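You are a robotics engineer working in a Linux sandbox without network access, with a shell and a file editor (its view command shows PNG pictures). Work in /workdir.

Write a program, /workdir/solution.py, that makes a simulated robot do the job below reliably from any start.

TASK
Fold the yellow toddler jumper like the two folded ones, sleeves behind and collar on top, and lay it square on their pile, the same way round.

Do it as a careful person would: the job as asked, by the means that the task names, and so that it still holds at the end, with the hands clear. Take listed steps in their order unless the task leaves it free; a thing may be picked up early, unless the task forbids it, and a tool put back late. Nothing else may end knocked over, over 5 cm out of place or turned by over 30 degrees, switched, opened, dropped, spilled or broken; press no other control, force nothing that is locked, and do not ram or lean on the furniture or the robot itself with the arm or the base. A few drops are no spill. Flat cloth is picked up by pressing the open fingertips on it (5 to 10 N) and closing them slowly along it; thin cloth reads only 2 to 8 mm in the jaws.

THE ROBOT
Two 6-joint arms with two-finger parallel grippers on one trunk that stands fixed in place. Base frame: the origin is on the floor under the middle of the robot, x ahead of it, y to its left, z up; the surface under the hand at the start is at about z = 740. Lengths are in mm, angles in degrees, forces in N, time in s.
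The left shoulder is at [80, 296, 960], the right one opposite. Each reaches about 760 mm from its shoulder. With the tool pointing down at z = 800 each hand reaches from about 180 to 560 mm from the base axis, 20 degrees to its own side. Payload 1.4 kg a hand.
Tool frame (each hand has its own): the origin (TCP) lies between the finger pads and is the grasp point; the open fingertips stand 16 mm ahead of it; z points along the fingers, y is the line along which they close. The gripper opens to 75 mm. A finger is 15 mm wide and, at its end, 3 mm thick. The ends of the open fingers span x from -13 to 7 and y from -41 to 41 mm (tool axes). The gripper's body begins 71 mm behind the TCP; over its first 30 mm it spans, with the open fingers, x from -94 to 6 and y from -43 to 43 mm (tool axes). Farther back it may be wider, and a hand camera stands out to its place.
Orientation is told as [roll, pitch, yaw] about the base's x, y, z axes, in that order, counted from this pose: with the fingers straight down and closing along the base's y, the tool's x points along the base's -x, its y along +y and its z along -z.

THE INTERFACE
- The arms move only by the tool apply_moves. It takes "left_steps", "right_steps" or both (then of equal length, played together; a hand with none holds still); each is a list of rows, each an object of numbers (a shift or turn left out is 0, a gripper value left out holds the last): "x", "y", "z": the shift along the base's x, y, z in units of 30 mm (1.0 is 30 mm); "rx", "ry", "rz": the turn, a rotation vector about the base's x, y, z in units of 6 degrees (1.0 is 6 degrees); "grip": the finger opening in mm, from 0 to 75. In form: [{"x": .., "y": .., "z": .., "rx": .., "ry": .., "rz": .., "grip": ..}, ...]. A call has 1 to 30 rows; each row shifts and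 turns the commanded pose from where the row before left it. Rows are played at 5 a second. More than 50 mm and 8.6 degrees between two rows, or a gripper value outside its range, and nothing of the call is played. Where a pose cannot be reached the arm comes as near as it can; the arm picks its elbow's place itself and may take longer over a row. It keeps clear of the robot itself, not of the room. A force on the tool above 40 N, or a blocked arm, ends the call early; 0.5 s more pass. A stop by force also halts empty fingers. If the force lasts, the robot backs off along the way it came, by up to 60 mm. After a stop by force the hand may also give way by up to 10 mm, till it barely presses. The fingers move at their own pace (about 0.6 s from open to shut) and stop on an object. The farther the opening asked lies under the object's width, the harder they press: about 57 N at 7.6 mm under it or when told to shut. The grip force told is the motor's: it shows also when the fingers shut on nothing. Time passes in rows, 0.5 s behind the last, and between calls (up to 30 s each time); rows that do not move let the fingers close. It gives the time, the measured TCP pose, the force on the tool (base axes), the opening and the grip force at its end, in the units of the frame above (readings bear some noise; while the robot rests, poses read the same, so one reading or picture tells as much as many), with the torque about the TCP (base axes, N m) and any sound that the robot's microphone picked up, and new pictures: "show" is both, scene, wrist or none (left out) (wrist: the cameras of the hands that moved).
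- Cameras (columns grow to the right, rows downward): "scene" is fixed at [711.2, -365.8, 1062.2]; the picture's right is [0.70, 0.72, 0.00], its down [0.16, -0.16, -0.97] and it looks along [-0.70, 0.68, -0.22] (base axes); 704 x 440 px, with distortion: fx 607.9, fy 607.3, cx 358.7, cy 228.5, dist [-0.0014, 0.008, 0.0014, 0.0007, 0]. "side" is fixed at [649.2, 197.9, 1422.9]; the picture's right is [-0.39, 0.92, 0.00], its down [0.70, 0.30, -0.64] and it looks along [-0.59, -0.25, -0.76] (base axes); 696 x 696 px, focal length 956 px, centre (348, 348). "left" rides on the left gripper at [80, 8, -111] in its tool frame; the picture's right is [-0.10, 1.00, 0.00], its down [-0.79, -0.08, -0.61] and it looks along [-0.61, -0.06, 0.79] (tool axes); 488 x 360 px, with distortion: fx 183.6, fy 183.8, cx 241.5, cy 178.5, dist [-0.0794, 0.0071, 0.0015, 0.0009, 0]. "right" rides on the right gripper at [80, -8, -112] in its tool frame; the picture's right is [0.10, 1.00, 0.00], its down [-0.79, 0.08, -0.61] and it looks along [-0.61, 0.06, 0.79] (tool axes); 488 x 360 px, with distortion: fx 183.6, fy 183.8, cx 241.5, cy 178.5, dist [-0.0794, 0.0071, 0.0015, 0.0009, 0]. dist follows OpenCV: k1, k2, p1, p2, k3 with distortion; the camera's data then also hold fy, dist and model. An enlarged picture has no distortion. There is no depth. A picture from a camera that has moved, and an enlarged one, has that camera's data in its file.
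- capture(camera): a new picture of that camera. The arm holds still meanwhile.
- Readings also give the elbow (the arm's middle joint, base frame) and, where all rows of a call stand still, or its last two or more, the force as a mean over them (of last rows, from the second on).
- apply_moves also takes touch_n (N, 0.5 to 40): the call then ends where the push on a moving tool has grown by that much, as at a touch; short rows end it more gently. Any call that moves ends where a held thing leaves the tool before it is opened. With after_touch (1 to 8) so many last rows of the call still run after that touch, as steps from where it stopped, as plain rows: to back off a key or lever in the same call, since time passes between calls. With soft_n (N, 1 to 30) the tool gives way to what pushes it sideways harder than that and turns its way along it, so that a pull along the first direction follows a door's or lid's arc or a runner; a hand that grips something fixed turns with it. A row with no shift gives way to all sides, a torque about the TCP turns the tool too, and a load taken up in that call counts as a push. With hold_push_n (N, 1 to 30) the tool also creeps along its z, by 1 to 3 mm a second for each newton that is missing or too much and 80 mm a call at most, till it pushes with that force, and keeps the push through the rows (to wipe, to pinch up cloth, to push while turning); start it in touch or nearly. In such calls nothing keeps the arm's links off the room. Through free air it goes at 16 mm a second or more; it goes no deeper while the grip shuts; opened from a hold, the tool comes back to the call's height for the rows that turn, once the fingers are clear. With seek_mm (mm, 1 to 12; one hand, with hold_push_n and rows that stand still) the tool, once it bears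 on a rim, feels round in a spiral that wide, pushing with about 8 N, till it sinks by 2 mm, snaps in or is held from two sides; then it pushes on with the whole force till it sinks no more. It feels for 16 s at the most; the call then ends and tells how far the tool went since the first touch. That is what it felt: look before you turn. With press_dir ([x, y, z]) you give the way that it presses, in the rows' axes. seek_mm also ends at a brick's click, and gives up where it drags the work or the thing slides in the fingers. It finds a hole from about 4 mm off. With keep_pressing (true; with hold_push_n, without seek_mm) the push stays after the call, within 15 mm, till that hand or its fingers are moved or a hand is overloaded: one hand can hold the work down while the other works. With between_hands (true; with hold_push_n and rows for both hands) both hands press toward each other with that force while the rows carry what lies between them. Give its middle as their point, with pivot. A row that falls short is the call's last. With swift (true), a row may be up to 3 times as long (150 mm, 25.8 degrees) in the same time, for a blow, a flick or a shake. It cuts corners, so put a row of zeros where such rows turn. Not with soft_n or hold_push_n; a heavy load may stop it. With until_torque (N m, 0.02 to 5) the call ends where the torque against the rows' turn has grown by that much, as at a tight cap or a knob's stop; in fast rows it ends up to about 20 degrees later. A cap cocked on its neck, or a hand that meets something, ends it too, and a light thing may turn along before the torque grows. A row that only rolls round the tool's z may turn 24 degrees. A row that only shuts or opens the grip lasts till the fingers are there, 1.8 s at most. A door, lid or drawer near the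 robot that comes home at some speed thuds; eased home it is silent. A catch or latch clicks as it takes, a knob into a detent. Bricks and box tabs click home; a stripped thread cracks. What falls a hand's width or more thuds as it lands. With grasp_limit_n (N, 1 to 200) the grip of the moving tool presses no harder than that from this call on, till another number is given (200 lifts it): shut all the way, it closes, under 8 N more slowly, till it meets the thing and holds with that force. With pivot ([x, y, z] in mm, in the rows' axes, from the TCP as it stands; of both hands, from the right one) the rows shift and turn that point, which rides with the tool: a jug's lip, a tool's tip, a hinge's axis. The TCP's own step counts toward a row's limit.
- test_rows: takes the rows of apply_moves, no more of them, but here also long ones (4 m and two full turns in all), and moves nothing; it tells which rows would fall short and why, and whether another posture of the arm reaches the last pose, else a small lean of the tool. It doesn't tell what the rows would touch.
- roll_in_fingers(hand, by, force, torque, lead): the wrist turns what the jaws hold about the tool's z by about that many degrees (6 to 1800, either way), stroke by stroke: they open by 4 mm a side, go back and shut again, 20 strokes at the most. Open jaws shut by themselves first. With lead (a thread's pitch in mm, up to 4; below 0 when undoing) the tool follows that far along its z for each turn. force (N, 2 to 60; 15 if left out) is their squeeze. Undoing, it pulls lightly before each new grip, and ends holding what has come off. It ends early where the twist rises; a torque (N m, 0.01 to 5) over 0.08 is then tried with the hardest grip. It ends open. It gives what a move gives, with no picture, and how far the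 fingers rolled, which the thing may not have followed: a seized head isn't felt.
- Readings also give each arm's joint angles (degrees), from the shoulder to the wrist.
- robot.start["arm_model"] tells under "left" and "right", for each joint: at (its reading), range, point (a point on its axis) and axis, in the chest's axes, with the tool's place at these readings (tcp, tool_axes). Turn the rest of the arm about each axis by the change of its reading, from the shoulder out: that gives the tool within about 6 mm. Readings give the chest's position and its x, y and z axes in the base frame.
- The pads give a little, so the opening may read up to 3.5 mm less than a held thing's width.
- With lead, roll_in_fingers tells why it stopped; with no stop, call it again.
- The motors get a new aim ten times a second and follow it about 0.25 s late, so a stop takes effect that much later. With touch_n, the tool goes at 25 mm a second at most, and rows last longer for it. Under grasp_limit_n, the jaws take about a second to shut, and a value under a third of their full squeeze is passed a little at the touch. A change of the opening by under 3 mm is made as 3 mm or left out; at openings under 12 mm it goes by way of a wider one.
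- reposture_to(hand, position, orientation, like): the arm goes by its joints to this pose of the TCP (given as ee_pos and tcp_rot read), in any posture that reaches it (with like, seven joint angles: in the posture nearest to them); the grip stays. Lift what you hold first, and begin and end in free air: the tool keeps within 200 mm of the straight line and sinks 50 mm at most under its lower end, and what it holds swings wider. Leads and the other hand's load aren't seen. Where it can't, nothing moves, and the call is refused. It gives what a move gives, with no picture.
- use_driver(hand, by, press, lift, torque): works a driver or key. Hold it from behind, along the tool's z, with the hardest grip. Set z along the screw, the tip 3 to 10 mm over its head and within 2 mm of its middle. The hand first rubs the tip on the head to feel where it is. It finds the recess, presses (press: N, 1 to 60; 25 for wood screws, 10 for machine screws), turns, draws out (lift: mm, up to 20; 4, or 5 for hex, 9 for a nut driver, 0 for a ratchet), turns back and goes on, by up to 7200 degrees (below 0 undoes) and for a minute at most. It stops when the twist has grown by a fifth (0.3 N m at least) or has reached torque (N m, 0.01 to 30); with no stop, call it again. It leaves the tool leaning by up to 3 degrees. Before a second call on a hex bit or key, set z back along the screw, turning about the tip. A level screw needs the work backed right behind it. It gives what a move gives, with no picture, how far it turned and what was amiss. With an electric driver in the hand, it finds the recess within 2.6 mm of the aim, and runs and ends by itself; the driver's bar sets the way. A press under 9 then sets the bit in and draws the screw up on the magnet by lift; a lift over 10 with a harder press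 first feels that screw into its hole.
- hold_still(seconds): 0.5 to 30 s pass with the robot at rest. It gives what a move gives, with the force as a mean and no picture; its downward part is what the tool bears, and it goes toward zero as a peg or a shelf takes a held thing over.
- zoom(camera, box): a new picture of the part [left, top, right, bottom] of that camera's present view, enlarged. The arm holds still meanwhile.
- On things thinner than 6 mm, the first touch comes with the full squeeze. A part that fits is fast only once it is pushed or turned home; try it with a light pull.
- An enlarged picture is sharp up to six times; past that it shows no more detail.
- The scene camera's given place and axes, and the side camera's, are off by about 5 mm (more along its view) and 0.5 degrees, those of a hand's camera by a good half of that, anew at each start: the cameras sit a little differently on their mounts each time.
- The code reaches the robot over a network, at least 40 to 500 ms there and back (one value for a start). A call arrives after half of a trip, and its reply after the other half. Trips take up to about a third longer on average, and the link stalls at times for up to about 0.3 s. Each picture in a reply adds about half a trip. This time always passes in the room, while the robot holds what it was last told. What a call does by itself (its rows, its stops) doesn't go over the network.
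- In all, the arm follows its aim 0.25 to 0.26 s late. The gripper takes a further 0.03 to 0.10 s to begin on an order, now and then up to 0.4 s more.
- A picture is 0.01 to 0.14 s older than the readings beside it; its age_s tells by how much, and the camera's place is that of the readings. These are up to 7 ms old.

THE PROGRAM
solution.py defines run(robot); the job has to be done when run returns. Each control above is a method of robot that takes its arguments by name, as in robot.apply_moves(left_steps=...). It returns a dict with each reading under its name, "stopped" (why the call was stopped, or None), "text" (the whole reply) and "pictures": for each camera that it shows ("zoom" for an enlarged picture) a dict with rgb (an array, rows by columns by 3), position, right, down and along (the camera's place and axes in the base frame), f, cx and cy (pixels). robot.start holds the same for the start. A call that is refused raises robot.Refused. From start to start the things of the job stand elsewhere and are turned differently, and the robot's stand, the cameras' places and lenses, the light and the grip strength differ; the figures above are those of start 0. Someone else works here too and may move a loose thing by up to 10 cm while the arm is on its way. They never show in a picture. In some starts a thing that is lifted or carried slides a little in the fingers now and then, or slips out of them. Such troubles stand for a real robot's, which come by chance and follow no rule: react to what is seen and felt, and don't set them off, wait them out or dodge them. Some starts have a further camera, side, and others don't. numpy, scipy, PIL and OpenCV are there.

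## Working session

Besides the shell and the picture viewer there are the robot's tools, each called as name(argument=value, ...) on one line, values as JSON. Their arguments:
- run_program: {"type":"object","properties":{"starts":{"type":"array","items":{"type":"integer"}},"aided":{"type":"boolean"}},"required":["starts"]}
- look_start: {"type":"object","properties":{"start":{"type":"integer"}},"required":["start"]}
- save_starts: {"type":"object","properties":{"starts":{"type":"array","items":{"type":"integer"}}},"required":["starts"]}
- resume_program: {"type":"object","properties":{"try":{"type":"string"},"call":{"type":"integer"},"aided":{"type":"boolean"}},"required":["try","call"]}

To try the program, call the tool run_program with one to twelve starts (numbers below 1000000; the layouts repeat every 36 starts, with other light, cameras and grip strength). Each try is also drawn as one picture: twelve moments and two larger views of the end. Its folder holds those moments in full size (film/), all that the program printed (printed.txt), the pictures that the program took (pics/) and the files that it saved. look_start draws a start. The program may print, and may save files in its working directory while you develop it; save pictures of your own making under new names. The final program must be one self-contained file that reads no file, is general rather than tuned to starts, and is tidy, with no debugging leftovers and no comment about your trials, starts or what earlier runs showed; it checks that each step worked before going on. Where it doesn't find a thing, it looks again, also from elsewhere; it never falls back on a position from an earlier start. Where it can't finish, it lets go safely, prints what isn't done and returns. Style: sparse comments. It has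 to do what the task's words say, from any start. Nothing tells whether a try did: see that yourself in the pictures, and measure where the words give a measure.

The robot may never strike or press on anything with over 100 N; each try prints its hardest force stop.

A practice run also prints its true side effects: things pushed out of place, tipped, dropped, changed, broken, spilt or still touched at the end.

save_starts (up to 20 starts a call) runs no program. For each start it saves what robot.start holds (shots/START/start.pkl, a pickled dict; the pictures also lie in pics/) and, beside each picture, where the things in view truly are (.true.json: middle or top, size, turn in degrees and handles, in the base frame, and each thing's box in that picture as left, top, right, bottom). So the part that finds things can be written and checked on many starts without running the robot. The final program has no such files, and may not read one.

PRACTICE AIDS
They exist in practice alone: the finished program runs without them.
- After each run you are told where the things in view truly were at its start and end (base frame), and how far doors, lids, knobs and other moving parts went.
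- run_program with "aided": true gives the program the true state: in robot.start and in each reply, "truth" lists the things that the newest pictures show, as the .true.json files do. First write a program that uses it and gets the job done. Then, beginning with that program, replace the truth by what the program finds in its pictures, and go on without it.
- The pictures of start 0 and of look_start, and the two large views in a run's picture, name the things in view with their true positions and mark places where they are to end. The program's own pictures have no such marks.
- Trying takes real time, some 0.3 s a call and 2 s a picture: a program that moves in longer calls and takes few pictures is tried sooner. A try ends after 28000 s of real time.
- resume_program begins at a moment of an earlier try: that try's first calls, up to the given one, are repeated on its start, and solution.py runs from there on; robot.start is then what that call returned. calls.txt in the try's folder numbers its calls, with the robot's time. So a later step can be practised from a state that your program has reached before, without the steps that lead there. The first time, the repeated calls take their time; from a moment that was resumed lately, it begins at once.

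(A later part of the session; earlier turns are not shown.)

View /workdir/v/a.png

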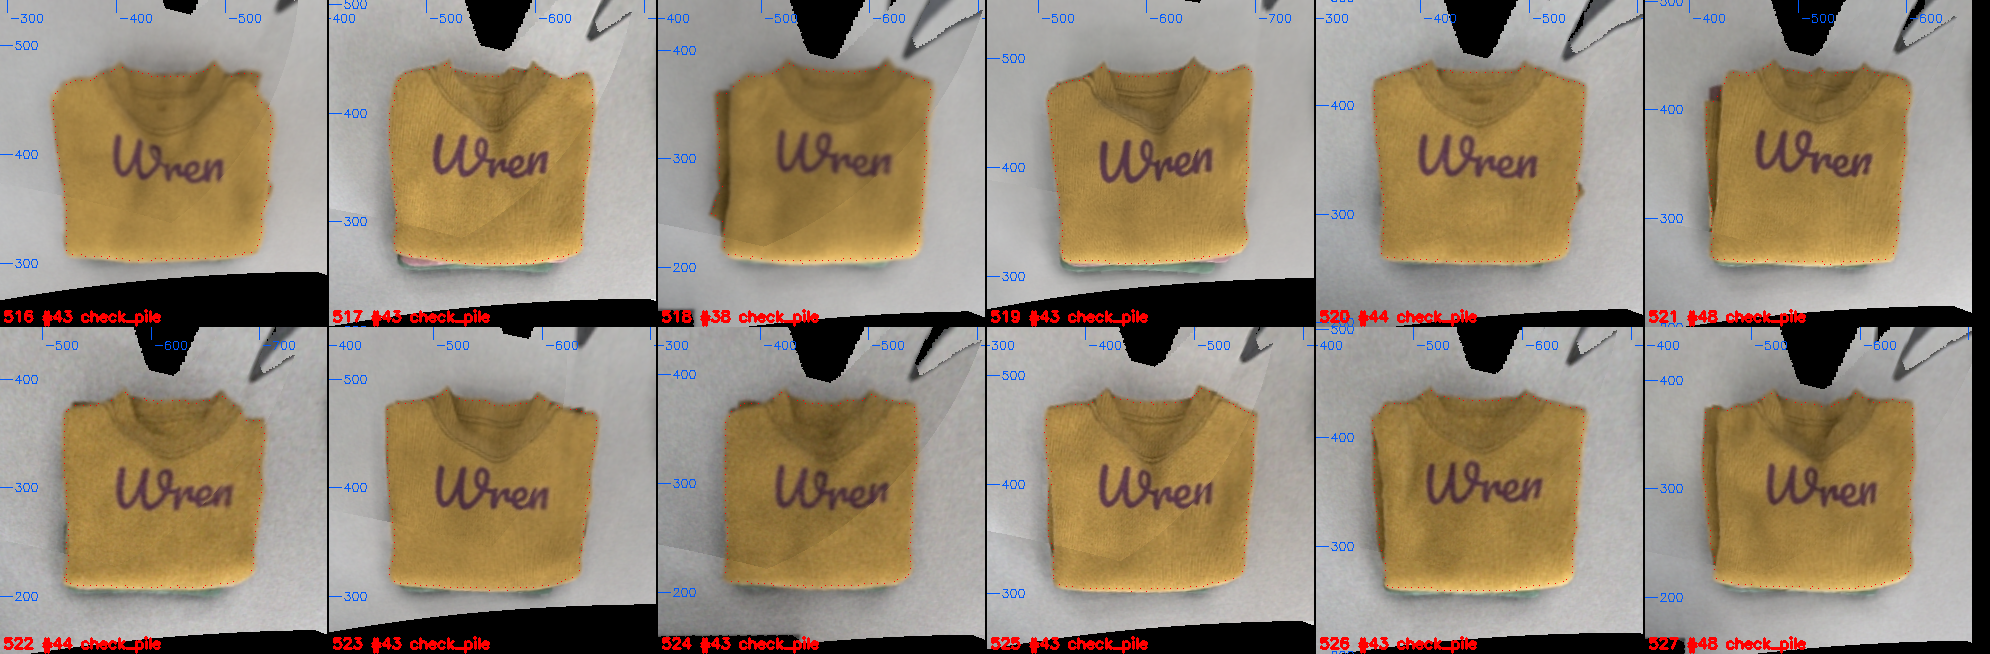

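```bash
cd /workdir; cat solution.py; ls dev | head -150; cat dev/final.sh
```

```text
"""Folds the yellow jumper like those on the pile and lays it on them.

The sleeves are turned in, the jumper is turned onto its face, its sides are folded onto its back and its
upper half is laid over the lower one. The hand cameras map it after each step. Lengths are in mm.
"""
from contextlib import suppress

import numpy as np
import cv2
from scipy import ndimage
from scipy.optimize import least_squares
from scipy.spatial import cKDTree
from scipy.spatial.transform import Rotation

SIDE = {'left': 1, 'right': -1}
X, Y, Z = np.eye(3)
TIP = np.array([-3.0, 0.0, 16.0])                      # middle of the fingertips, tool frame
STIFFNESS = np.array([80, 80, 80, 10, 10, 10]) * 1e3   # joints, N mm per radian


def vec(*a):
    return np.array(a, float)


def unit(v):
    return v / np.linalg.norm(v)


def expm(v):
    return cv2.Rodrigues(np.asarray(v, float))[0]


def logm(R):
    return Rotation.from_matrix(R).as_rotvec()


def turn(axis, degrees):
    return expm(np.radians(degrees) * unit(np.asarray(axis, float)))


def rpy(roll, pitch, yaw):
    return turn(Z, yaw) @ turn(Y, pitch) @ turn(X, roll) @ np.diag([-1.0, 1.0, -1.0])


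class Arm:
    """Kinematics of one arm. A pose is (place of the fingertips, tool axes)."""
    JOINTS = [0, 1, 3, 4, 5, 6]

    def __init__(self, model, chest):
        pick = lambda key: np.array(model[key], float)[self.JOINTS]
        self.q0, self.limits = np.radians(pick('at')), np.radians(pick('range'))
        self.points = pick('point') + chest
        self.axes = np.array([unit(a) for a in pick('axis')])
        u, _, v = np.linalg.svd(np.array(model['tool_axes']).T)
        self.R0 = u @ v
        self.tip0 = np.array(model['tcp']) + chest + self.R0 @ TIP
        base, shoulder, elbow, bend, swing, roll = self.points
        wrist = roll + self.axes[5] * ((swing - roll) @ self.axes[5])
        self.wrist = self.R0.T @ (wrist - self.tip0)
        self.shoulder = complex(np.hypot(*(shoulder - base)[:2]), (shoulder - base)[2])
        self.links = np.linalg.norm([elbow - shoulder, bend - elbow, wrist - bend], axis=1)
        self.errors = np.zeros(15)    # of the joints, of the camera's place and axes, and of the arm's place
        self.angles0 = self.angles(self.tip0, self.R0)
        self.signs = np.sign(self.angles(*self.forward(self.q0 + 0.01)[:2]) - self.angles0)

    def forward(self, q):
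        """Pose at these joint angles, with each joint's place and axis."""
        R, t, points, axes = np.eye(3), np.zeros(3), [], []
        for p, a, dq in zip(self.points, self.axes, q - self.q0):
            points.append(R @ p + t)
            axes.append(R @ a)
            E = expm(a * dq)
            R, t = R @ E, R @ (p - E @ p) + t
        return R @ self.tip0 + t, R @ self.R0, np.array(points), np.array(axes)

    def angles(self, tip, R):
        d = tip + R @ self.wrist - self.points[0]
        out = unit(vec(d[0], d[1], 0))
        rise = np.arctan2(R[2, 2], R[:, 2] @ out)
        a, b, c = self.links
        span = complex(d @ out, d[2]) - c * np.exp(1j * rise) - self.shoulder
        cos = (abs(span) ** 2 - a * a - b * b) / (2 * a * b)
        if abs(cos) > 1:
            return None
        elbow = np.arccos(cos)
        upper = np.angle(span) + np.arctan2(b * np.sin(elbow), a + b * cos)
        normal = np.cos(rise) * Z - np.sin(rise) * out
        return vec(np.arctan2(d[1], d[0]), upper, elbow, upper - elbow - rise,
                   np.arcsin(R[:, 2] @ vec(-out[1], out[0], 0)), np.arctan2(R[:, 1] @ normal, -R[:, 0] @ normal))

    def inverse(self, tip, R):
        """Joint angles for a pose, or None if it lies too far off."""
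        angles = self.angles(tip, R)
        return None if angles is None else self.q0 + self.signs * (angles - self.angles0)

    def reaches(self, tip, R):
        out = unit((tip - self.points[0]) * (1, 1, 0))
        low, high = self.limits.T + self.errors[:6]
        return all(q is not None and ((q > low + 0.06) & (q < high - 0.06)).all()
                   for q in (self.inverse(tip - self.errors[12:] + k * out, R) for k in (0, 8)))

    def leaned(self, tip, R, axis=None):
        """The tool axes nearest to R, leaning away from the arm's base, that reach the tip."""
        if axis is None:
            axis = np.cross((tip - self.points[0]) * (1, 1, 0), Z)
        for degrees in range(80):
            lean = turn(axis, degrees) @ R
            if self.reaches(tip, lean):
                return lean
        raise Failed('a place is out of reach')

    def asked(self, tip, R):
        """The pose to ask for so that the hand truly comes to the one given."""
        q = self.inverse(tip - self.errors[12:], R)
        return (tip, R) if q is None else self.forward(q - self.errors[:6])[:2]

    def pressing(self, tip, R, force, offset=0):
        """The pose to ask for so that the soft joints press down with this force, that far off the tip."""
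        q = self.inverse(tip, R)
        if q is None:
            raise Failed('a place is out of reach')
        _, _, points, axes = self.forward(q)
        return self.forward(q - force * np.cross(axes, tip + offset - points)[:, 2] / STIFFNESS)[:2]

    def rows_between(self, a, b):
        """How many rows a step needs; a nearly straight elbow has to bend slowly."""
        elbows = np.degrees([q[2] for q in (self.angles(*a), self.angles(*b)) if q is not None] or [0])
        return int(max(apart(tcp(a), tcp(b), 48, 8.4), np.ptp(elbows) / 5 * (elbows.min() < 50))) + 1


class Failed(Exception):
    pass


TABLE = 740.0
CELL = 2.0
GRID = np.stack(np.meshgrid(np.arange(90, 820, CELL), np.arange(-820, 600, CELL), indexing='ij'), -1)
GRIPPER = np.array([(245, 141), (230, 141), (179, 224), (177, 245), (122, 259), (122, 312), (162, 337), (162, 360),
                    (323, 360), (338, 300), (338, 237), (303, 237), (295, 214)])    # in the right hand's picture
# Half the outline of the spread jumper: distance from the collar's top, distance from the middle line.
OUTLINE = np.array([(7, 0), (3, 26), (-5, 49), (8, 64), (21, 98), (40, 146), (50, 168), (65, 194), (87, 225),
                    (103, 245), (148, 288), (196, 334), (254, 385), (290, 354), (257, 297), (200, 211), (162, 152),
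                    (248, 152), (309, 141), (333, 136), (373, 132), (373, 0)], float)
RIM = np.vstack([np.linspace(a, b, int(np.linalg.norm(b - a)), endpoint=False) for a, b in zip(OUTLINE, OUTLINE[1:])])
RIM_OUT = np.gradient(RIM, axis=0)[:, ::-1] * (-1, 1)
RIM_OUT /= np.linalg.norm(RIM_OUT, axis=1)[:, None]
RIM_TREE = cKDTree(RIM)
ERROR_SIZES = np.r_[np.radians([1, 2.5, 3, 4, 3, 3]), [3] * 3, np.radians([0.35] * 3), 8, 8, 1]
CAMERA_SAG = np.r_[np.zeros(8), -2, 0, np.radians(-0.5), np.zeros(4)]


class Lie:
    """A frame on the table: s runs along the heading, w across it to the robot's left."""

    def __init__(self, x, y, heading):
        self.numbers, self.origin = vec(x, y, heading), vec(x, y)
        c, s = np.cos(np.radians(heading)), np.sin(np.radians(heading))
        self.axes = np.array([(c, s), np.sign(c) * vec(-s, c)])
        self.heading, self.yaw = heading, (heading + 90) % 180 - 90
        self.lean = -np.r_[self.axes[1], 0]    # turning about this takes a hand's body toward the robot

    def at(self, s, w, height=0.0):
        return np.r_[self.origin + vec(s, w) @ self.axes, TABLE + height]

    def slant(self, side):
        """Like lean, but the hand's body also goes a little to the left (1) or right (-1)."""
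        return self.lean - 0.5 * side * np.r_[self.axes[0], 0]

    def own(self, points):
        return (points[..., :2] - self.origin) @ self.axes.T

    def beyond(self, points):
        """How far points lie outside the outline of a jumper spread out in this frame."""
        own = self.own(points)
        own[..., 1] = abs(own[..., 1])
        distance, i = RIM_TREE.query(own)
        across = ((own - RIM[i]) * RIM_OUT[i]).sum(-1)
        return np.where(distance < 3, across, distance * np.sign(across))


BASE = Lie(0, 0, 0)


class View:
    """A hand camera's picture, sorted into the yellow jumper, the pink pile and the rest."""

    def __init__(self, state, hand, arm, white):
        picture = state['pictures'][hand]
        self.arm, self.place = arm, np.array(picture['position'], float)
        u, _, v = np.linalg.svd(np.c_[picture['right'], picture['down'], picture['along']])
        self.axes = u @ v
        self.lens = np.array([[picture['f'], 0, picture['cx']], [0, picture['fy'], picture['cy']], [0, 0, 1]])
        self.dist = np.array(picture['dist'], float)
        _, self.tool, points, axes = arm.forward(np.radians(state[hand + '_joint angles'])[arm.JOINTS])
        self.shifts, self.turns = np.cross(axes, self.place - points).T, axes.T

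        rgb = cv2.GaussianBlur(picture['rgb'].astype(np.float32), (0, 0), 0.9)
        corners = GRIPPER if hand == 'right' else GRIPPER * (-1, 1) + (478, 0)
        free = cv2.fillPoly(np.ones(rgb.shape[:2], np.uint8), [corners.astype(np.int32)], 0) > 0
        if hand not in white:
            colours = rgb[free]
            blue = colours[:, 2] / (colours.sum(1) + 30)
            white[hand] = np.median(colours[blue >= np.median(blue)], axis=0)
        r, g, b = np.moveaxis(rgb / white[hand], -1, 0)
        warm = 0.6 * r + 0.4 * g
        yellow = (warm - b) / (warm + b + 0.08) > 0.19
        pink = ((r - g) / (r + g + 0.08) > 0.06) & ~ndimage.binary_dilation(yellow, iterations=2)
        self.tints = {'jumper': warm - b, 'pile': r - g}
        self.masks = {'jumper': self.solid(yellow & free), 'pile': self.solid(pink & free)}
        self.known = free & (self.masks['jumper'] | self.masks['pile'] | (warm > 0.42))
        self.clear = ndimage.binary_erosion(free & (self.known | ndimage.binary_dilation(yellow | pink, iterations=3)), iterations=5)

    @staticmethod
    def solid(mask):
        """The mask without specks and without the holes that a print leaves."""
        for value, size in ((True, 150), (False, 2500)):
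            labels, _ = ndimage.label(mask == value)
            mask = mask ^ ((labels > 0) & (np.bincount(labels.ravel())[labels] < size))
        return mask

    def camera(self, errors):
        place = self.place + self.shifts @ errors[:6] + self.tool @ errors[6:9] + errors[12:]
        return place, expm(self.turns @ errors[:6] + self.tool @ errors[9:12]) @ self.axes

    def edge_rays(self, kind):
        """Rays, in the camera's axes, through the places where the thing's tint has faded by half."""
        mask = self.masks[kind]
        pixels = np.random.default_rng(0).permutation(np.argwhere(mask & ~ndimage.binary_erosion(mask) & self.clear))[::4]
        if not len(pixels):
            return np.zeros((0, 3))
        slope = np.dstack(np.gradient(ndimage.gaussian_filter(mask.astype(float), 2)))[tuple(pixels.T)]
        out = -slope / (np.linalg.norm(slope, axis=1, keepdims=True) + 1e-9)
        across = pixels[:, None] + np.linspace(-3, 5, 17)[:, None] * out[:, None]
        tint = ndimage.map_coordinates(self.tints[kind], across.T, order=1, mode='nearest')
        inner, outer = tint[:2].mean(0), tint[-2:].mean(0)
        share = np.clip((tint - outer) / np.maximum(inner - outer, 1e-3), 0, 1).mean(0)
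        pixels = pixels + (8.5 * share - 3.25)[:, None] * out
        flat = cv2.undistortPointsIter(pixels[:, None, ::-1].copy(), self.lens, self.dist, None, None, (3, 30, 1e-6))[:, 0]
        rays = np.c_[flat, np.ones(len(flat))]
        return rays[(rays @ self.axes[2]) / np.linalg.norm(rays, axis=1) < -0.45]

    def on_plane(self, rays, height, errors):
        place, axes = self.camera(errors)
        rays = rays @ axes.T
        return (place + rays * (TABLE + height - place[2]) / rays[:, 2:])[:, :2]

    def sample(self, image, z):
        """The image as seen on the grid at this height, and how steeply each cell is seen."""
        place, axes = self.camera(self.arm.errors)
        rays = np.dstack([GRID - place[:2], np.full(GRID.shape[:2], z - place[2])])
        local = rays @ axes
        flat = local[..., :2] / np.maximum(local[..., 2:], 1)
        r2 = (flat ** 2).sum(-1, keepdims=True)
        pixels = flat * (1 + self.dist[0] * r2 + self.dist[1] * r2 ** 2) * np.diag(self.lens)[:2] + self.lens[:2, 2]
        seen = cv2.remap(image.astype(np.float32), pixels.astype(np.float32), None, cv2.INTER_LINEAR)
        return seen, (r2[..., 0] < 4) * -rays[..., 2] / np.linalg.norm(rays, axis=-1)


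def top_view(views, kind, height):
    """The cells of the grid that the thing covers, each judged mostly by the views from right above it."""
    votes = np.zeros(GRID.shape[:2] + (2,))
    for view in views:
        seen, steep = view.sample(np.dstack([view.masks[kind], view.known]), TABLE + height)
        votes += seen * (steep > 0.3)[..., None] * steep[..., None] ** 10
    labels, count = ndimage.label(ndimage.binary_opening(votes[..., 0] > 0.5 * votes[..., 1] + 1e-9))
    if not count:
        return labels > 0
    return ndimage.binary_fill_holes(labels == 1 + np.bincount(labels.ravel())[1:].argmax())


def area(mask):
    return mask.sum() * CELL ** 2


def rim_of(mask):
    return GRID[mask & ~ndimage.binary_erosion(mask)]


def softened(misses, scale):
    return np.sign(misses) * np.sqrt(np.log1p((misses / scale) ** 2))


def fit_lie(points, lie, scales=(25, 8, 3)):
    for scale in scales:
        lie = Lie(*least_squares(lambda p: softened(Lie(*p).beyond(points), scale), lie.numbers,
                                 x_scale=(1, 1, 0.3), max_nfev=25).x)
    return lie


def calibrate(views, lie, arms):
    """Finds the arms' and cameras' errors from views of the spread jumper, whose outline is known."""
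    rays = [view.edge_rays('jumper') for view in views]
    errors_of = lambda p: dict(zip(arms, p[3:].reshape(len(arms), -1) * ERROR_SIZES + CAMERA_SAG))

    def misses(p):
        errors = errors_of(p)
        return Lie(*p[:3]).beyond(np.vstack([v.on_plane(r, 4, errors[v.arm]) for v, r in zip(views, rays)]))

    def cost(p, scale):
        tips = [arm.forward(arm.q0 + errors[:6])[0] - arm.tip0 for arm, errors in errors_of(p).items()]
        return np.r_[0.5 * softened(misses(p), scale), p[3:], np.ravel(tips) / 4]

    p = np.r_[lie.numbers, np.zeros(len(ERROR_SIZES) * len(arms))]
    for scale in (25, 10, 4, 2):
        p = least_squares(cost, p, args=(scale,), max_nfev=10).x
    for arm, errors in errors_of(p).items():
        arm.errors = errors
    # A shift of both arms alike does not show in the pictures, so the readings settle it.
    common = np.mean([arm.asked(vec(300, 0, TABLE), rpy(0, 0, 0))[0][0] - 300 for arm in arms])
    for arm in arms:
        arm.errors[12] += common
    return Lie(*p[:3] + (common, 0, 0)), np.median(abs(misses(p)))


def edge_points(views, kind, height):
    return np.vstack([np.zeros((0, 2))] + [v.on_plane(v.edge_rays(kind), height, v.arm.errors) for v in views])


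def fit_body(mask, heading):
    """The jumper's frame from its shoulders and its hem, and how badly they fit."""
< truncated lines 322-681 >
...ut, *rest) for s, *rest in stations], lean=WORK.lean, **options)
        lead((425, 395, -40, 65, -52), (445, 385, -40, 65, -54), step=25, rest=5)
        lead((445, 360, -40, 65, -51), (405, 325, -40, 65, -38), (320, 270, -40, 65, -14), (205, 175, -40, 65), (125, 85, -33, 75), step=25)
        lead((65, 30, -25, 88), (45, 12, -25, 88), step=25)
        lead((44, 13, -25, 88), grip=30)
        lead((30, 13, -25, 88), (13, 22, -25, 88), (20, 80, -25, 88), step=15)    # strokes the collar flat

    def is_turned_over(self):
        self.refit(5, 0)
        return abs(self.lie.heading) < 90

    def buckled(self):
        """The sides whose sleeve lies so close to the body that it stands up at the armpit."""
        return [h for h in SIDE if self.widest(h, 160, 180)[0] < 195]

    def stroke_sleeves(self):
        for hand in self.buckled():
            edge, s = self.widest(hand, 160, 215)
            places = np.linspace((s + 6, edge - 13), (s + 14, edge + np.clip(203 - edge, 9, 25)), 7)
            way = [self.leaned({hand: pair(self.lie, *place, 2)[hand]}, self.lie.lean) for place in places]
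            self.approach(raised(way[0], 70), 0, self.lie.lean)
            self.stroke(way, 4, self.lie.lean)

    def sleeves_are_flat(self):
        self.refit(5, 25)
        return not self.buckled()

    def turn_in(self, hand, s, edge, back, over=0):
        """Turns the edge at (s, edge) over, that far back and onto cloth that high, and draws it on till the fold is in place."""
        side, lie, opening = SIDE[hand], self.lie, 32

        def at(place, height, roll=0):
            return {hand: (lie.at(place[0], side * place[1], height), turn(Z, lie.yaw) @ turn(X, side * roll) @ rpy(0, 0, 0))}
        held, short, lean = vec(s, edge - 27), vec(s - back, 2 * FOLD + 46 - edge), lie.slant(side)
        self.take(at(held + (0, opening / 2), 1), opening, 6, lie.lean)
        middle, radius = (held + short) / 2, (held - short) / 2
        rise = min(0.88 * np.linalg.norm(radius), 34)
        stations = [at(middle + radius * along, 16 + (over + 10) * a / 180 + rise * np.sin(np.radians(a))) for a, along, _ in arc(0.85)]
        self.move(*stations[:-1], step=18, lean=lean)
        fold = lie.own(edge_points(self.look(stations[-1], grip=None, lean=lean), 'jumper', 8)) * (1, side)
        fold = fold[(abs(fold[:, 0] - max(s - 15, 80)) < 45) & (fold[:, 1] > 40), 1]
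        excess = np.percentile(fold, 10) + 6 - FOLD if len(fold) > 4 else 14
        last = short - (0, 2 * np.clip(excess, 1, 30))
        self.move(at((short + last) / 2, over + 25, 10), at(last, over + 16, 20), step=18, lean=lean)
        self.move(at(last - (0, 2), over + 17, 20), grip=opening, lean=lean)
        self.move(at(last - (0, 20), over + 20, 20), at(last - (0, 40), over + 32, 20), at(last - (0, 20), 90), at((last[0], 120), 170),
                  step=40, lean=lean)

    def swing_cuff(self, hand):
        """Takes a cuff that stands out and swings it about the elbow, onto the back."""
        spot, elbow = self.bump(hand)[1] + (6, -16), vec(170, 0)
        radius, first = np.linalg.norm(spot - elbow), np.arctan2(*(spot - elbow)[::-1])

        def at(angle, height):
            place = elbow + radius * vec(np.cos(angle), np.sin(angle))
            return {hand: pair(self.lie, *place, height, -35, 70)[hand]}
        self.take(at(first, 1), 34, 6, self.lie.lean)
        angles = np.linspace(first, np.arcsin(min((FOLD - 40) / radius, 1)), 4)
        self.move(*map(at, angles, (28, 32, 28, 20)), step=15, lean=self.lie.lean)
        self.let_go([hand], 30, vec(0, 15, 60))
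        self.swings[hand] += 1

    def flaw(self, hand):
        """What still stands out on this hand's side: the whole side, the cuff, the shoulder or nothing."""
        if self.edge(hand, 170, 15) > 150:
            return 'side'
        if self.bump(hand)[0] > 8.5 + 5 * self.swings[hand]:
            return 'cuff'
        if self.edge(hand, 70, 45) > 122:
            return 'shoulder'
        return None

    def sides_in(self):
        """Turns the sides with the sleeves onto the back, or tucks in what still stands out."""
        for hand, over in zip(SIDE, (0, 7)):
            flaw = self.flaw(hand)
            if flaw == 'side':
                edge, s = self.widest(hand, 160, 180)
                self.turn_in(hand, s, edge, 14, over)
            elif flaw == 'cuff':
                self.swing_cuff(hand)
            elif flaw == 'shoulder':
                edge, s = self.widest(hand, 30, 110)
                self.turn_in(hand, s, edge, 0)

    def sides_are_in(self):
        self.refit(8, 15)
        return not any(map(self.flaw, SIDE))

    def fold_sides(self):
        if self.buckled():
            self.until(self.stroke_sleeves, self.sleeves_are_flat, 2)
        return self.until(self.sides_in, self.sides_are_in) or 'side' not in map(self.flaw, SIDE)

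    def fold_in_half(self):
        """Lays the shoulders beyond the hem and a little to the left: lifting by the fold draws them back."""
        frame, w, beyond, ends = Box(self.mask).centre, 65, 32, {'left': 8, 'right': -2}
        own = frame.own(GRID[self.mask])
        spots = {h: 15 + own[abs(own[:, 1] - side * w) < 4, 0].min() for h, side in SIDE.items()}
        hem = np.median([own[abs(own[:, 1] - v) < 4, 0].max() for v in range(-60, 61, 10)])
        line = (own[:, 0].min() + hem + beyond) / 2

        def at(a, along, up, base=8, tilt=0):
            return {h: pair(frame, line - (line - s) * along, w + ends[h] * a / 180, base + a / 9 + (line - s) * up,
                            -33 - a / 26, 97 - a / 11, tilt)[h] for h, s in spots.items()}
        self.move(pair(frame, -120, 110, 120, -25, 70), grip=36)
        self.take(at(0, 1, 0, base=3, tilt=-7), 36, 7, frame.lean)
        self.move(*[at(*station) for station in arc(0.88)], step=25, lean=frame.lean)
        self.let_go(SIDE, 30, vec(0, 25, 70))

    def is_halved(self):
        self.survey(18)
        return Box(self.mask).size.max() < 260

    def find_pile(self):
        """Measures the pile from above, beginning where the first views showed it."""
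        self.move(parked('left'))
        views = self.first_views
        for x, y in ((400, -400), (330, -600), (480, -550), (330, -450)):
            for _ in range(2):
                mask = top_view(views, 'pile', 42)
                if area(mask) < 3000:
                    break
                middle = GRID[mask].mean(0)
                views = self.look(*[{'right': (BASE.at(*middle + shift, z), rpy(0, 0, yaw))}
                                    for shift, z, yaw in (((-20, 20), 230, 0), ((-50, 50), 150, -30))])
                self.pile = pile_in(views)
                if self.pile and np.linalg.norm(self.pile.centre.origin - middle) < 60:
                    return True
            views = self.look({'right': (BASE.at(x, y, 250), rpy(0, 0, -30))})
        return False

    def clamp_fold(self):
        """Shuts the fingers' long edges on the fold and lifts it, so that the jumper hangs flat."""
        self.bite = bite = self.bites.pop(0)
        packet, tilt, wide = Box(self.mask), 8, bite + 21
        frame = Lie(*packet.centre.at(-packet.size[0] / 2, 0)[:2], packet.centre.yaw + 4)

        def press(height, share, opening):
            tip, R = edgewise(frame, bite, height, tilt, opening)['right']
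            return {'right': self.arms['right'].pressing(tip, R, 7 * share, 57 * frame.lean)}, opening
        self.move({**parked('left'), **edgewise(frame, bite, 120, tilt + 15, wide)}, grip=wide, lean=frame.lean)
        self.approach(edgewise(frame, bite, 60, tilt, wide), wide, frame.lean)
        self.play([press(z, share, wide) for z, share in ((42, 0), (32, 0), (23, 0.1), (16, 0.3), (13, 0.6), (12, 1), (12, 1))])
        with suppress(Dropped):
            self.play([press(12, 1, w) for w in (*np.linspace(wide, 13, 8)[1:], 0, 0, 0)])
        if not 3 < self.state['right_grip_width'] < 15:
            self.play([press(12, 0.5, w) for w in (30, 45, wide)])
            self.move(edgewise(frame, bite, 70, tilt, wide), step=15, lean=frame.lean)
            raise Stopped('the fingers did not shut evenly on the fold')
        self.move(*[edgewise(frame, bite + s, *rest) for s, *rest in ((5, 45, 20), (40, 120, 35), (50, 250, 42))], step=25, lean=frame.lean)

    def is_picked_up(self):
        if not self.holds('right') and not self.is_halved():
            raise Failed('the jumper has come unfolded')
        return self.holds('right')

    def pick_up(self):
        self.bites = [45, 38, 45, 35]
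        return self.until(self.clamp_fold, self.is_picked_up, len(self.bites))

    def carry_to_pile(self):
        """Takes the hanging jumper to the pile and makes sure that the pile is still there."""
        for _ in range(3):
            frame, lean = self.pile.centre, self.pile.centre.slant(1)
            self.move(edgewise(frame, 115, 255, 42), step=30, lean=lean)
            points = edge_points(self.look(edgewise(frame, 115, 255, 42), grip=None, lean=lean), 'pile', 40)
            if len(points) > 20 and np.percentile(abs(self.pile.beyond(points)), 80) < 12:
                return self.holds('right')
            self.pile = pile_in(self.look(*[edgewise(frame, s, 340, 25) for s in (130, 30)], grip=None, lean=lean)) or self.pile
        raise Failed('the pile is not to be seen')

    def lay_on_pile(self):
        """Lets the jumper hang just beyond the pile and draws its fold across to the near edge."""
        frame = Lie(*self.pile.centre.at(0, 1)[:2], self.pile.centre.yaw)
        shorter = 0.57 * (self.bite - 35)
        held, low = shorter - 75, PILE_TOP + 14

        def lead(*stations):
            self.move(*[edgewise(frame, *station) for station in stations], step=15, lean=frame.slant(1))

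        def opened(tilt, opening):
            return edgewise(frame, held, low + opening * np.sin(np.radians(tilt)), tilt, opening)
        endings = [(tilt, wide) for wide in (50, 36) for tilt in (30, 22, 15, 8)]
        tilt, wide = next(((t, w) for t, w in endings if self.possible('right', opened(t, w + 8)['right'], w)), (4, 30))
        lead((120, 228 - shorter, 45), (114, 196 - shorter, 45), (68, 178 - shorter, 42), (20, 148 - shorter / 2, 25 + tilt / 2))
        lead((held + 48, 108, 10 + tilt * 0.8), (held + 12, 76, tilt), (held, low, tilt))
        with suppress(Stopped):
            self.play([(opened(tilt, w), w) for w in np.linspace(18, wide, 4)])
        self.rise('right', 140, wide)
        self.pat_flat()
        return self.lies_square()

    def pat_flat(self):
        pile, arm, opening = self.pile.centre, self.arms['right'], 56
        way = ((48, 0), (36, 0), (26, 0.1), (18, 0.4), (14, 0.7), (12, 1), (12, 1), (14, 0.5), (22, 0.1), (40, 0), (65, 0))
        for spot in ((32, -25), (32, 25), (-30, 25), (-30, -25)):
            frames = [Lie(*pile.at(*spot)[:2], pile.yaw - twist) for twist in (0, 20, 40)]
            for frame in frames:
                tip, R = edgewise(frame, opening / 2, PILE_TOP, 0, opening)['right']
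                if all(arm.reaches(tip + z * Z, R) for z in (5, 65)) and self.possible('right', (tip + 65 * Z - 8 * X, R), opening):
                    try:
                        self.move({'right': (tip + 65 * Z, R)}, grip=opening, lean=frame.slant(1))
                        self.play([({'right': arm.pressing(tip + z * Z, R, 8 * share, 57 * frame.lean)}, opening) for z, share in way])
                    except Failed:
                        self.rise('right', 140, opening)
                    break
        self.rise('right', 160, opening)

    def lies_square(self):
        pile = self.pile.centre
        stations = [{'right': (pile.at(*place), rpy(0, 0, yaw))} for *place, yaw in ((-10, 20, 250, 0), (50, 20, 220, -20))]
        mask = top_view(self.look(*stations, grip=75), 'jumper', PILE_TOP + 17)
        if area(mask) < 10000:
            raise Failed('the jumper does not lie on the pile')
        own, wanted = pile.own(GRID[mask]), self.pile.size + 12    # the pile's rounded edges look shorter than they are
        edges = np.array([-own.min(0), own.max(0)]) + CELL / 2
        size, off = edges.sum(0), abs(edges - wanted / 2).max()
        print(f'The fold measures {size[0]:.0f} x {size[1]:.0f} mm, and its edges lie within {off:.0f} mm of those of the pile.')
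        return max(off, *abs(size - wanted)) <= 25 and Box(mask).sticks_out <= 15


def run(robot):
    job = Job(robot)
    stages = [('finding the spread jumper', job.find_jumper),
              ('turning the sleeves in', lambda: job.until(job.sleeves_in, job.sleeves_are_in)),
              ('turning the jumper over', lambda: job.until(job.turn_over, job.is_turned_over)),
              ('folding the sides back', job.fold_sides),
              ('folding it in half', lambda: job.until(job.fold_in_half, job.is_halved)),
              ('finding the pile', job.find_pile),
              ('picking it up', job.pick_up),
              ('carrying it to the pile', job.carry_to_pile),
              ('laying it square on the pile', job.lay_on_pile)]
    for n, (name, stage) in enumerate(stages):
        try:
            if not stage():
                raise Failed(f'{name} did not work')
        except (Failed, ValueError, robot.Refused) as failure:
            job.set_down()
            print(f'Gave up: {failure}. Not done:', '; '.join(name for name, _ in stages[n:]))
            return
    print('The jumper lies folded on the pile.')
asym.npy
build.sh
cal3.pkl
cal4.py
cal5.py
cal6.pkl
cal6.py
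cal7.py
calib2.py
calib3.py
calib_an.py
clear.py
core_arm.py
core_arm_025.py
core_eye.py
core_eye_012.py
core_eye_018.py
core_eye_025.py
core_eye_028.py
core_eye_035.py
core_rig.py
core_rig_018.py
core_rig_025.py
core_rig_027.py
core_rig_028.py
core_rig_030.py
core_rig_034.py
core_rig_037.py
corner.npy
corner.pkl
crop.py
design.py
devproxy.py
devwrap.py
devwrap_030.py
dry.py
e1.py
e2.py
e3.py
e4.py
e5.py
e6.py
e7.py
ecommon.py
fake.py
fakeres.py
fin.py
final.sh
hang.py
job.py
job_012.py
job_014.py
job_016.py
job_017.py
job_018.py
job_025.py
job_027.py
job_028.py
job_029.py
job_030.py
job_031.py
job_032.py
job_033.py
job_034.py
job_035.py
job_036.py
job_037.py
job_040.py
kin.py
lib0.py
lib1.py
look.py
masks.pkl
old_core_rig.py
pv.py
relog.py
rep.sh
res.sh
seq.py
sheet.py
sides.npy
sides_030.pkl
sides_031.pkl
sides_033.pkl
sides_034.pkl
sol_018.py
sol_037.py
sol_040.py
state.py
states
t1.py
t10.py
t11.py
t12.py
t13.py
t14.py
t15.py
t16.py
t17.py
t18.py
t19.py
t2.py
t20.py
t21.py
t22.py
t23.py
t24.py
t25.py
t26.py
t27.py
t28.py
t29.py
t3.py
t30.py
t31.py
t32.py
t33.py
t34.py
t35.py
t36.py
t37.py
t38.py
t39.py
t4.py
t40.py
t41.py
t42.py
t43.py
t44.py
t45.py
t46.py
t47.py
t48.py
t49.py
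t5.py
t50.py
t51.py
t52.py
t53.py
t54.py
t55.py
t56.py
t57.py
t58.py
t59.py
t6.py
t60.py
t61.py
t62.py
#!/bin/sh
cd /workdir/dev; cat core_arm.py core_eye.py core_rig.py job.py > ../solution.py
```

```bash
cd /workdir; sed -n 320,690p solution.py
```

```text
    """The jumper's frame from its shoulders and its hem, and how badly they fit."""
    rough, rim = Lie(0, 0, heading), rim_of(mask)
    top, hem = np.percentile(rough.own(GRID[mask])[:, 0], (0.1, 99.5))
    s, w = rough.own(rim).T

    def misses(p):
        own = Lie(*p[:3]).own(rim[(s < top + 32) | (s > hem - 25)])
        own[:, 0] -= (p[3] - 373) * (own[:, 0] > 200)
        return BASE.beyond(own)
    p = np.r_[rough.at(top + 2, w[s < top + 20].mean())[:2], heading, hem - top]
    for scale in (8, 3):
        p = least_squares(lambda p: softened(misses(p), scale), p, x_scale=(1, 1, 0.3, 1), max_nfev=25).x
    return Lie(*p[:3]), max(np.median(abs(misses(p))), abs(p[3] - 365) / 8)


class Box:
    """The rectangle that fits a patch of the grid best."""

    def __init__(self, mask):
        points, rim = GRID[mask], rim_of(mask)
        corners = cv2.boxPoints(cv2.minAreaRect(points.astype(np.float32)))
        dx, dy = corners[1] - corners[0]
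        yaw = (np.degrees(np.arctan2(dy, dx)) + 45) % 90 - 45
        first = np.r_[points.mean(0), yaw, 3.46 * Lie(0, 0, yaw).own(points).std(0)]
        p = least_squares(lambda p: softened(self.place(p).beyond(rim), 3), first).x
        self.place(p + (0, 0, 0, CELL, CELL))
        self.sticks_out = self.beyond(rim).max()

    def place(self, numbers):
        self.centre, self.size = Lie(*numbers[:3]), numbers[3:]
        return self

    def beyond(self, points):
        return np.max(abs(self.centre.own(points)) - self.size / 2, axis=1)


def pile_in(views):
    """The pile's rectangle, if these views show the whole of it."""
    mask = top_view(views, 'pile', 40)
    box = Box(mask) if area(mask) > 15000 else None
    return box if box and abs(box.size - 172).max() < 18 else None


class Stopped(Failed):
    pass


class Dropped(Stopped):
    pass


def between(a, b, k):
    return a[0] + k * (b[0] - a[0]), expm(k * logm(b[1] @ a[1].T)) @ a[1]


def apart(a, b, step, degrees):
    return max(np.linalg.norm(b[0] - a[0]) / step, np.degrees(np.linalg.norm(logm(b[1] @ a[1].T))) / degrees)


def tcp(pose):
    return pose[0] - pose[1] @ TIP, pose[1]


def row_between(a, b, count=1):
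    (p, R), (p1, R1) = tcp(a), tcp(b)
    step = np.r_[(p1 - p) / 30, np.degrees(logm(R1 @ R.T)) / 6] / count
    return dict(zip(('x', 'y', 'z', 'rx', 'ry', 'rz'), map(float, step)))


class Rig:
    """Turns fingertip paths into rows and keeps track of what has been commanded."""

    def __init__(self, robot):
        self.robot, self.state, self.white = robot, robot.start, {}
        chest = np.array(robot.start['chest position'], float)
        self.arms = {h: Arm(robot.start['arm_model'][h], chest) for h in SIDE}
        self.aim, self.sent, self.trust = {}, {}, {}
        self.resync(SIDE, 100)

    def reading(self, hand):
        R = rpy(*self.state[hand + '_tcp_rot'])
        return np.array(self.state[hand + '_ee_pos'], float) + R @ TIP, R

    def pose(self, hand):
        read = self.reading(hand)
        return between(self.arms[hand].asked(*read), read, 2)

    def resync(self, hands, trust=1):
        """Takes the readings for the commanded poses; trust is how many later readings they are worth."""
        for h in hands:
            self.aim[h], self.sent[h], self.trust[h] = self.pose(h), self.reading(h), trust

    def holds(self, hand):
        return 0.8 < self.state[hand + '_grip_width'] < 25

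    def leaned(self, poses, lean):
        return {h: (p, self.arms[h].leaned(p, R, lean)) for h, (p, R) in poses.items()}

    def possible(self, hand, pose, opening):
        row = dict(row_between(self.sent[hand], self.arms[hand].asked(*pose)), grip=float(opening))
        return 'hand would fall short' not in self.robot.test_rows(**{hand + '_steps': [row]})['text']

    def play(self, frames, show=False, retries=2):
        """Plays frames of ({hand: pose}, opening or None), a row each unless that is too long."""
        rows, owners = {h: [] for h in frames[0][0]}, []
        for n, (poses, grip) in enumerate(frames):
            asked = {h: self.arms[h].asked(*poses[h]) for h in rows}
            count = max(self.arms[h].rows_between(self.sent[h], asked[h]) for h in rows)
            owners += [n] * count
            for h in rows:
                row = row_between(self.sent[h], asked[h], count)
                rows[h] += [row if grip is None else dict(row, grip=float(grip))] * count
                self.aim[h], self.sent[h] = poses[h], asked[h]
        for i in range(0, len(owners), 30):
            options = {h + '_steps': r[i:i + 30] for h, r in rows.items()}
            if show and i + 30 >= len(owners):
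                options['show'] = 'wrist'
            try:
                self.state = self.robot.apply_moves(**options)
                why = self.state['stopped'] or 'out of reach' * ('out of reach' in self.state['text'])
            except self.robot.Refused as refusal:
                self.state, why = self.robot.hold_still(seconds=0.5), f'blocked: {refusal}'
            if why:
                self.resync(rows)
                if 'blocked' not in why or not retries:
                    raise (Dropped if 'left the tool' in why else Stopped)(why)
                nearest = min(owners[i:i + 30], key=lambda n: max(apart(self.aim[h], frames[n][0][h], 6, 1) for h in rows))
                return self.play(frames[nearest:], show, retries - 1)

    def move(self, *stations, step=45, grip=None, show=False, lean=None, rest=0):
        """Leads the hands through stations of {hand: pose}, leaning them where the reach needs it."""
        frames, last = [], self.aim
        for poses in stations:
            count = int(max(apart(last[h], poses[h], step, 7.5) for h in poses)) + 1
            for i in range(1, count + 1):
                frames.append((self.leaned({h: between(last[h], poses[h], i / count) for h in poses}, lean), grip))
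            last = poses
        self.play(frames + frames[-1:] * rest, show)

    def look(self, *stations, grip=0, lean=None):
        views = []
        for poses in stations:
            with suppress(Stopped):
                self.move(poses, grip=grip, show=True, lean=lean, rest=2)
                for h in poses:
                    views.append(View(self.state, h, self.arms[h], self.white))
                    self.trust[h] += 1
                    self.sent[h] = between(self.sent[h], self.reading(h), 1 / self.trust[h])
        return views

    def pressed(self, spots, force, lift=0, sway=0):
        """The poses that press the fingertips on {hand: pose} with this force."""
        poses = {}
        for h, (p, R) in spots.items():
            lowest = min((R @ vec(x, 0, 0))[2] for x in (-6, 8))
            poses[h] = self.arms[h].pressing(p + (lift - lowest) * Z + sway * R[:, 1], R, force)
        return poses

    def press(self, spots, opening, force, lean):
        self.move(raised(spots, 30), grip=opening, lean=lean)
        ramp = ((16, 0), (9, 0), (5, 0), (2, 0), (0, 0.08), (0, 0.22), (0, 0.4), (0, 0.65), (0, 1))
        self.play([(self.pressed(spots, share * force, lift), opening) for lift, share in ramp])

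    def unpress(self, spots, force):
        with suppress(Dropped):
            self.play([(self.pressed(spots, share * force, lift), 0) for lift, share in ((0, 0.5), (0, 0), (8, 0), (18, 0))])

    def pinch(self, spots, opening, force, lean):
        """Presses the open fingertips on the cloth, closes them slowly and lifts a little."""
        self.press(spots, opening, force, lean)
        with suppress(Dropped):
            closing = [*np.linspace(opening, 13, 6)[1:], 0, 0, 0, 0]
            self.play([(self.pressed(spots, force, 0, (-1) ** i), w) for i, w in enumerate(closing)])
        self.unpress(spots, force)
        return all(self.holds(h) for h in spots)

    def stroke(self, way, force, lean):
        """Draws the shut fingertips along a way of {hand: pose}, so that the cloth under them slides with them."""
        self.press(way[0], 0, force, lean)
        self.play([(self.pressed(spots, force), 0) for spots in way[1:]])
        self.unpress(way[-1], force)
        self.move(raised(way[-1], 70), lean=lean)

    def let_go(self, hands, opening, away):
        """Opens the fingers and draws back; the y of away counts toward each hand's own side."""
        self.play([({h: self.aim[h] for h in hands}, opening)] * 2)
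        self.move({h: (self.aim[h][0] + away * (1, SIDE[h], 1), self.aim[h][1]) for h in hands}, step=30)

    def rise(self, hand, height, opening):
        """Lifts a hand to this height, slanting away from its shoulder if the robot's body is in the way."""
        for outward in (0, 20, 45):
            p, R = self.aim[hand]
            top, out = p + max(TABLE + height - p[2], 0) * Z, unit((p - self.arms[hand].points[0]) * (1, 1, 0))
            if outward > 20 or self.possible(hand, (top + (outward - 8) * out, R), opening):
                with suppress(Failed):
                    return self.move({hand: (top + outward * out, R)}, step=15, grip=opening)

    def set_down(self):
        """Lowers what the hands hold, opens them and lifts them clear."""
        low = TABLE + 90
        holding = [h for h in SIDE if self.holds(h) and self.aim[h][0][2] > low]
        with suppress(Failed):
            if holding:
                self.move({h: (np.r_[self.aim[h][0][:2], low], self.aim[h][1]) for h in holding}, step=25)
        with suppress(Failed):
            self.play([(dict(self.aim), 36)] * 2)
        for h in SIDE:
            self.rise(h, 140, 36)


def raised(poses, height):
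    return {h: (p + height * Z, R) for h, (p, R) in poses.items()}


def pair(frame, s, w, height, pitch=0, yaw=0, tilt=0):
    """Mirrored poses of both hands; yaw takes their cameras outward, tilt takes their bodies away from the robot."""
    return {h: (frame.at(s, g * w, height), turn(Z, frame.yaw) @ turn(Y, tilt) @ rpy(0, pitch, -g * yaw))
            for h, g in SIDE.items()}


WORK = Lie(264, -35, 12)    # where the jumper is folded; turned so that the right wrist can take the finished fold
FOLD = 81                   # half the width between the side folds, which spread a little later
PILE_TOP = 51


def arc(flat):
    """Stations of a half circle that is flattened to this share at its top: (degrees, along, up)."""
    for a in (25, 55, 90, 125, 155, 180):
        k = 1 - (1 - flat) * np.sin(np.radians(a))
        yield a, k * np.cos(np.radians(a)), k * np.sin(np.radians(a))


def edgewise(frame, s, height, tilt, opening=0):
    """The right hand with its far finger's long edge level across this frame, at s."""
    R = turn(Z, frame.yaw) @ turn(Y, -tilt) @ turn(X, 38) @ rpy(0, 0, -90)
    return {'right': (frame.at(s, 57, height) - opening / 2 * R[:, 1], R)}


def parked(hand):
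    return {hand: (vec(330, SIDE[hand] * 285, TABLE + 170), rpy(0, 0, -SIDE[hand] * 10))}


class Job(Rig):
    def __init__(self, robot):
        super().__init__(robot)
        self.misses, self.swings = 0, dict.fromkeys(SIDE, 0)

    def survey(self, height):
        """Maps the jumper from above; height is that of its edges over the table."""
        stations = [pair(BASE, *a) for a in ((330, 125, 205), (455, 200, 190), (505, 115, 150, -14, 40))]
        views = self.look(*stations[::1 if self.aim['left'][0][0] < 440 else -1])
        self.mask, self.height = top_view(views, 'jumper', height), height
        if area(self.mask) < 15000:
            views += self.look(*[pair(BASE, 430, 250, 260, 0, yaw) for yaw in (-40, 40)])
            self.mask = top_view(views, 'jumper', height)
        if area(self.mask) < 15000:
            raise Failed('the jumper is not to be seen')
        return views

    def refit(self, height, slack):
        """Maps the jumper again, and follows it if it has shifted by more than the slack."""
        self.survey(height)
        lie, miss = fit_body(self.mask, self.lie.heading)
        if miss > 6:
            raise Failed('the jumper lies rumpled')
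        if np.linalg.norm(lie.at(0, 130) - self.lie.at(0, 130)) + 2 * abs(lie.heading - self.lie.heading) > slack:
            self.lie = lie

    def edge(self, hand, s, span=7):
        """How far the jumper reaches out on this hand's side, about s below the collar's top."""
        own = self.lie.own(GRID[self.mask])
        return (SIDE[hand] * own[abs(own[:, 0] - s) < span, 1]).max(initial=0)

    def widest(self, hand, first, last):
        return max((self.edge(hand, s), s) for s in range(first, last + 1, 5))

    def bump(self, hand):
        """The highest bump on the lower half of this hand's side: its height and its place."""
        along = np.arange(100, 350, 5)
        edges = np.array([self.edge(hand, s, 4) for s in along])
        heights = (edges - ndimage.grey_opening(edges, 15, mode='nearest')) * (along > 190) * (along < 325)
        crest = heights >= heights.max() - 5
        return heights.max(), vec(along[crest].mean(), edges[crest].max())

    def approach(self, poses, opening, lean):
        """Goes to these poses over the jumper and makes sure that its edges there still lie as mapped."""
        views = self.look({**parked('left'), **parked('right'), **poses}, grip=opening, lean=lean)
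        points = edge_points(views, 'jumper', self.height)
        points = points[cKDTree([p[:2] for p, _ in poses.values()]).query(points)[0] < 190]
        if len(points) >= 10 and np.median(cKDTree(rim_of(self.mask)).query(points)[0]) > 16:
            raise Stopped('the jumper has moved')

    def take(self, spots, opening, force, lean):
        spots = self.leaned(spots, lean)
        self.approach(raised(spots, 70), opening, lean)
        harder, self.misses = min(self.misses, 2), self.misses + 1
        if not self.pinch(spots, opening, force + harder, lean):
            raise Stopped('the fingers closed on nothing')
        self.misses = 0

    def until(self, step, worked, tries=6):
        """Repeats a step until a look shows that it has worked, and tells whether it has."""
        for _ in range(tries):
            try:
                step()
            except Stopped as stop:
                print(f'{step.__name__} was cut short: {stop}')
                self.set_down()
            if worked():
                return True
        return False

    def find_jumper(self):
        """Finds the spread jumper, and the errors of arms and cameras from its outline."""
        for _ in range(3):
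            views = self.survey(2)
            line = Lie(0, np.clip(GRID[self.mask][:, 1].mean(), -50, 50), 0)
            views += self.look(*[pair(line, *a) for a in (
                (365, 135, 160, -30, 0), (280, 200, 100, 10, -30), (400, 200, 100, -30, 45),
                (400, 170, 100, 0, 90), (540, 125, 150, -40, 90), (600, 120, 110, -40, 0))])
            middle = GRID[top_view(views, 'jumper', 2)].mean(0)
            lie = fit_lie(edge_points(views, 'jumper', 4), Lie(*middle + (185, 0), 180))
            self.lie, miss = calibrate(views, lie, list(self.arms.values()))
            self.mask, self.first_views = top_view(views, 'jumper', 2), views
            if miss < 2.5:
                return True
        return False

    def outspread(self):
        return [h for h in SIDE if self.edge(h, 240, 60) > 295]

    def sleeves_in(self):
        """Turns each outspread sleeve over, so that it lies along the side."""
        hands, spot, crease_top, angle = self.outspread(), vec(236, 355), vec(44, 156), 23.5
        across = vec(-np.sin(np.radians(angle)), np.cos(np.radians(angle)))
        radius = (spot - crease_top) @ across - 14
        middle = spot - (radius + 14) * across

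        def at(place, height, tilt=0):
            return {h: pose for h, pose in pair(self.lie, *place, height, 0, angle, tilt).items() if h in hands}
        self.take(at(spot, 1), 34, 6, -Y)
        self.move(*[at(middle + radius * along * across, 14 + radius * up, min(a / 5, 20)) for a, along, up in arc(0.85)], step=30)
        self.move(at(middle - (radius + 2) * across, 15, 20), grip=34)
        last = middle - (radius + 12) * across
        self.move(at(last, 22, 20), at(last - (10, 0), 50, 20), at(last - (70, 0), 100), step=30)

    def sleeves_are_in(self):
        self.refit(4, 25)
        return not self.outspread()

    def turn_over(self):
        """Lifts the jumper by its shoulders and lays it down toward the robot, on its face."""
        s, w = 49, 134
        self.take(pair(self.lie, s, w, 1, -38, 65), 36, 6, -Y)
        x, y = self.lie.at(s, 0)[:2]
        self.lie, taut = WORK, w + 3
        rising = ((25, 80), (90, 190), (130, 300), (130, 390))
        self.move(*[pair(Lie(0, y, 0), min(x + dx, 710), taut, z, -40, 65) for dx, z in rising], step=35, lean=-Y)

        def lead(*stations, **options):
            self.move(*[pair(WORK, s, taut, *rest) for s, *rest in stations], lean=WORK.lean, **options)
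        lead((425, 395, -40, 65, -52), (445, 385, -40, 65, -54), step=25, rest=5)
        lead((445, 360, -40, 65, -51), (405, 325, -40, 65, -38), (320, 270, -40, 65, -14), (205, 175, -40, 65), (125, 85, -33, 75), step=25)
        lead((65, 30, -25, 88), (45, 12, -25, 88), step=25)
        lead((44, 13, -25, 88), grip=30)
        lead((30, 13, -25, 88), (13, 22, -25, 88), (20, 80, -25, 88), step=15)    # strokes the collar flat

    def is_turned_over(self):
        self.refit(5, 0)
        return abs(self.lie.heading) < 90
```

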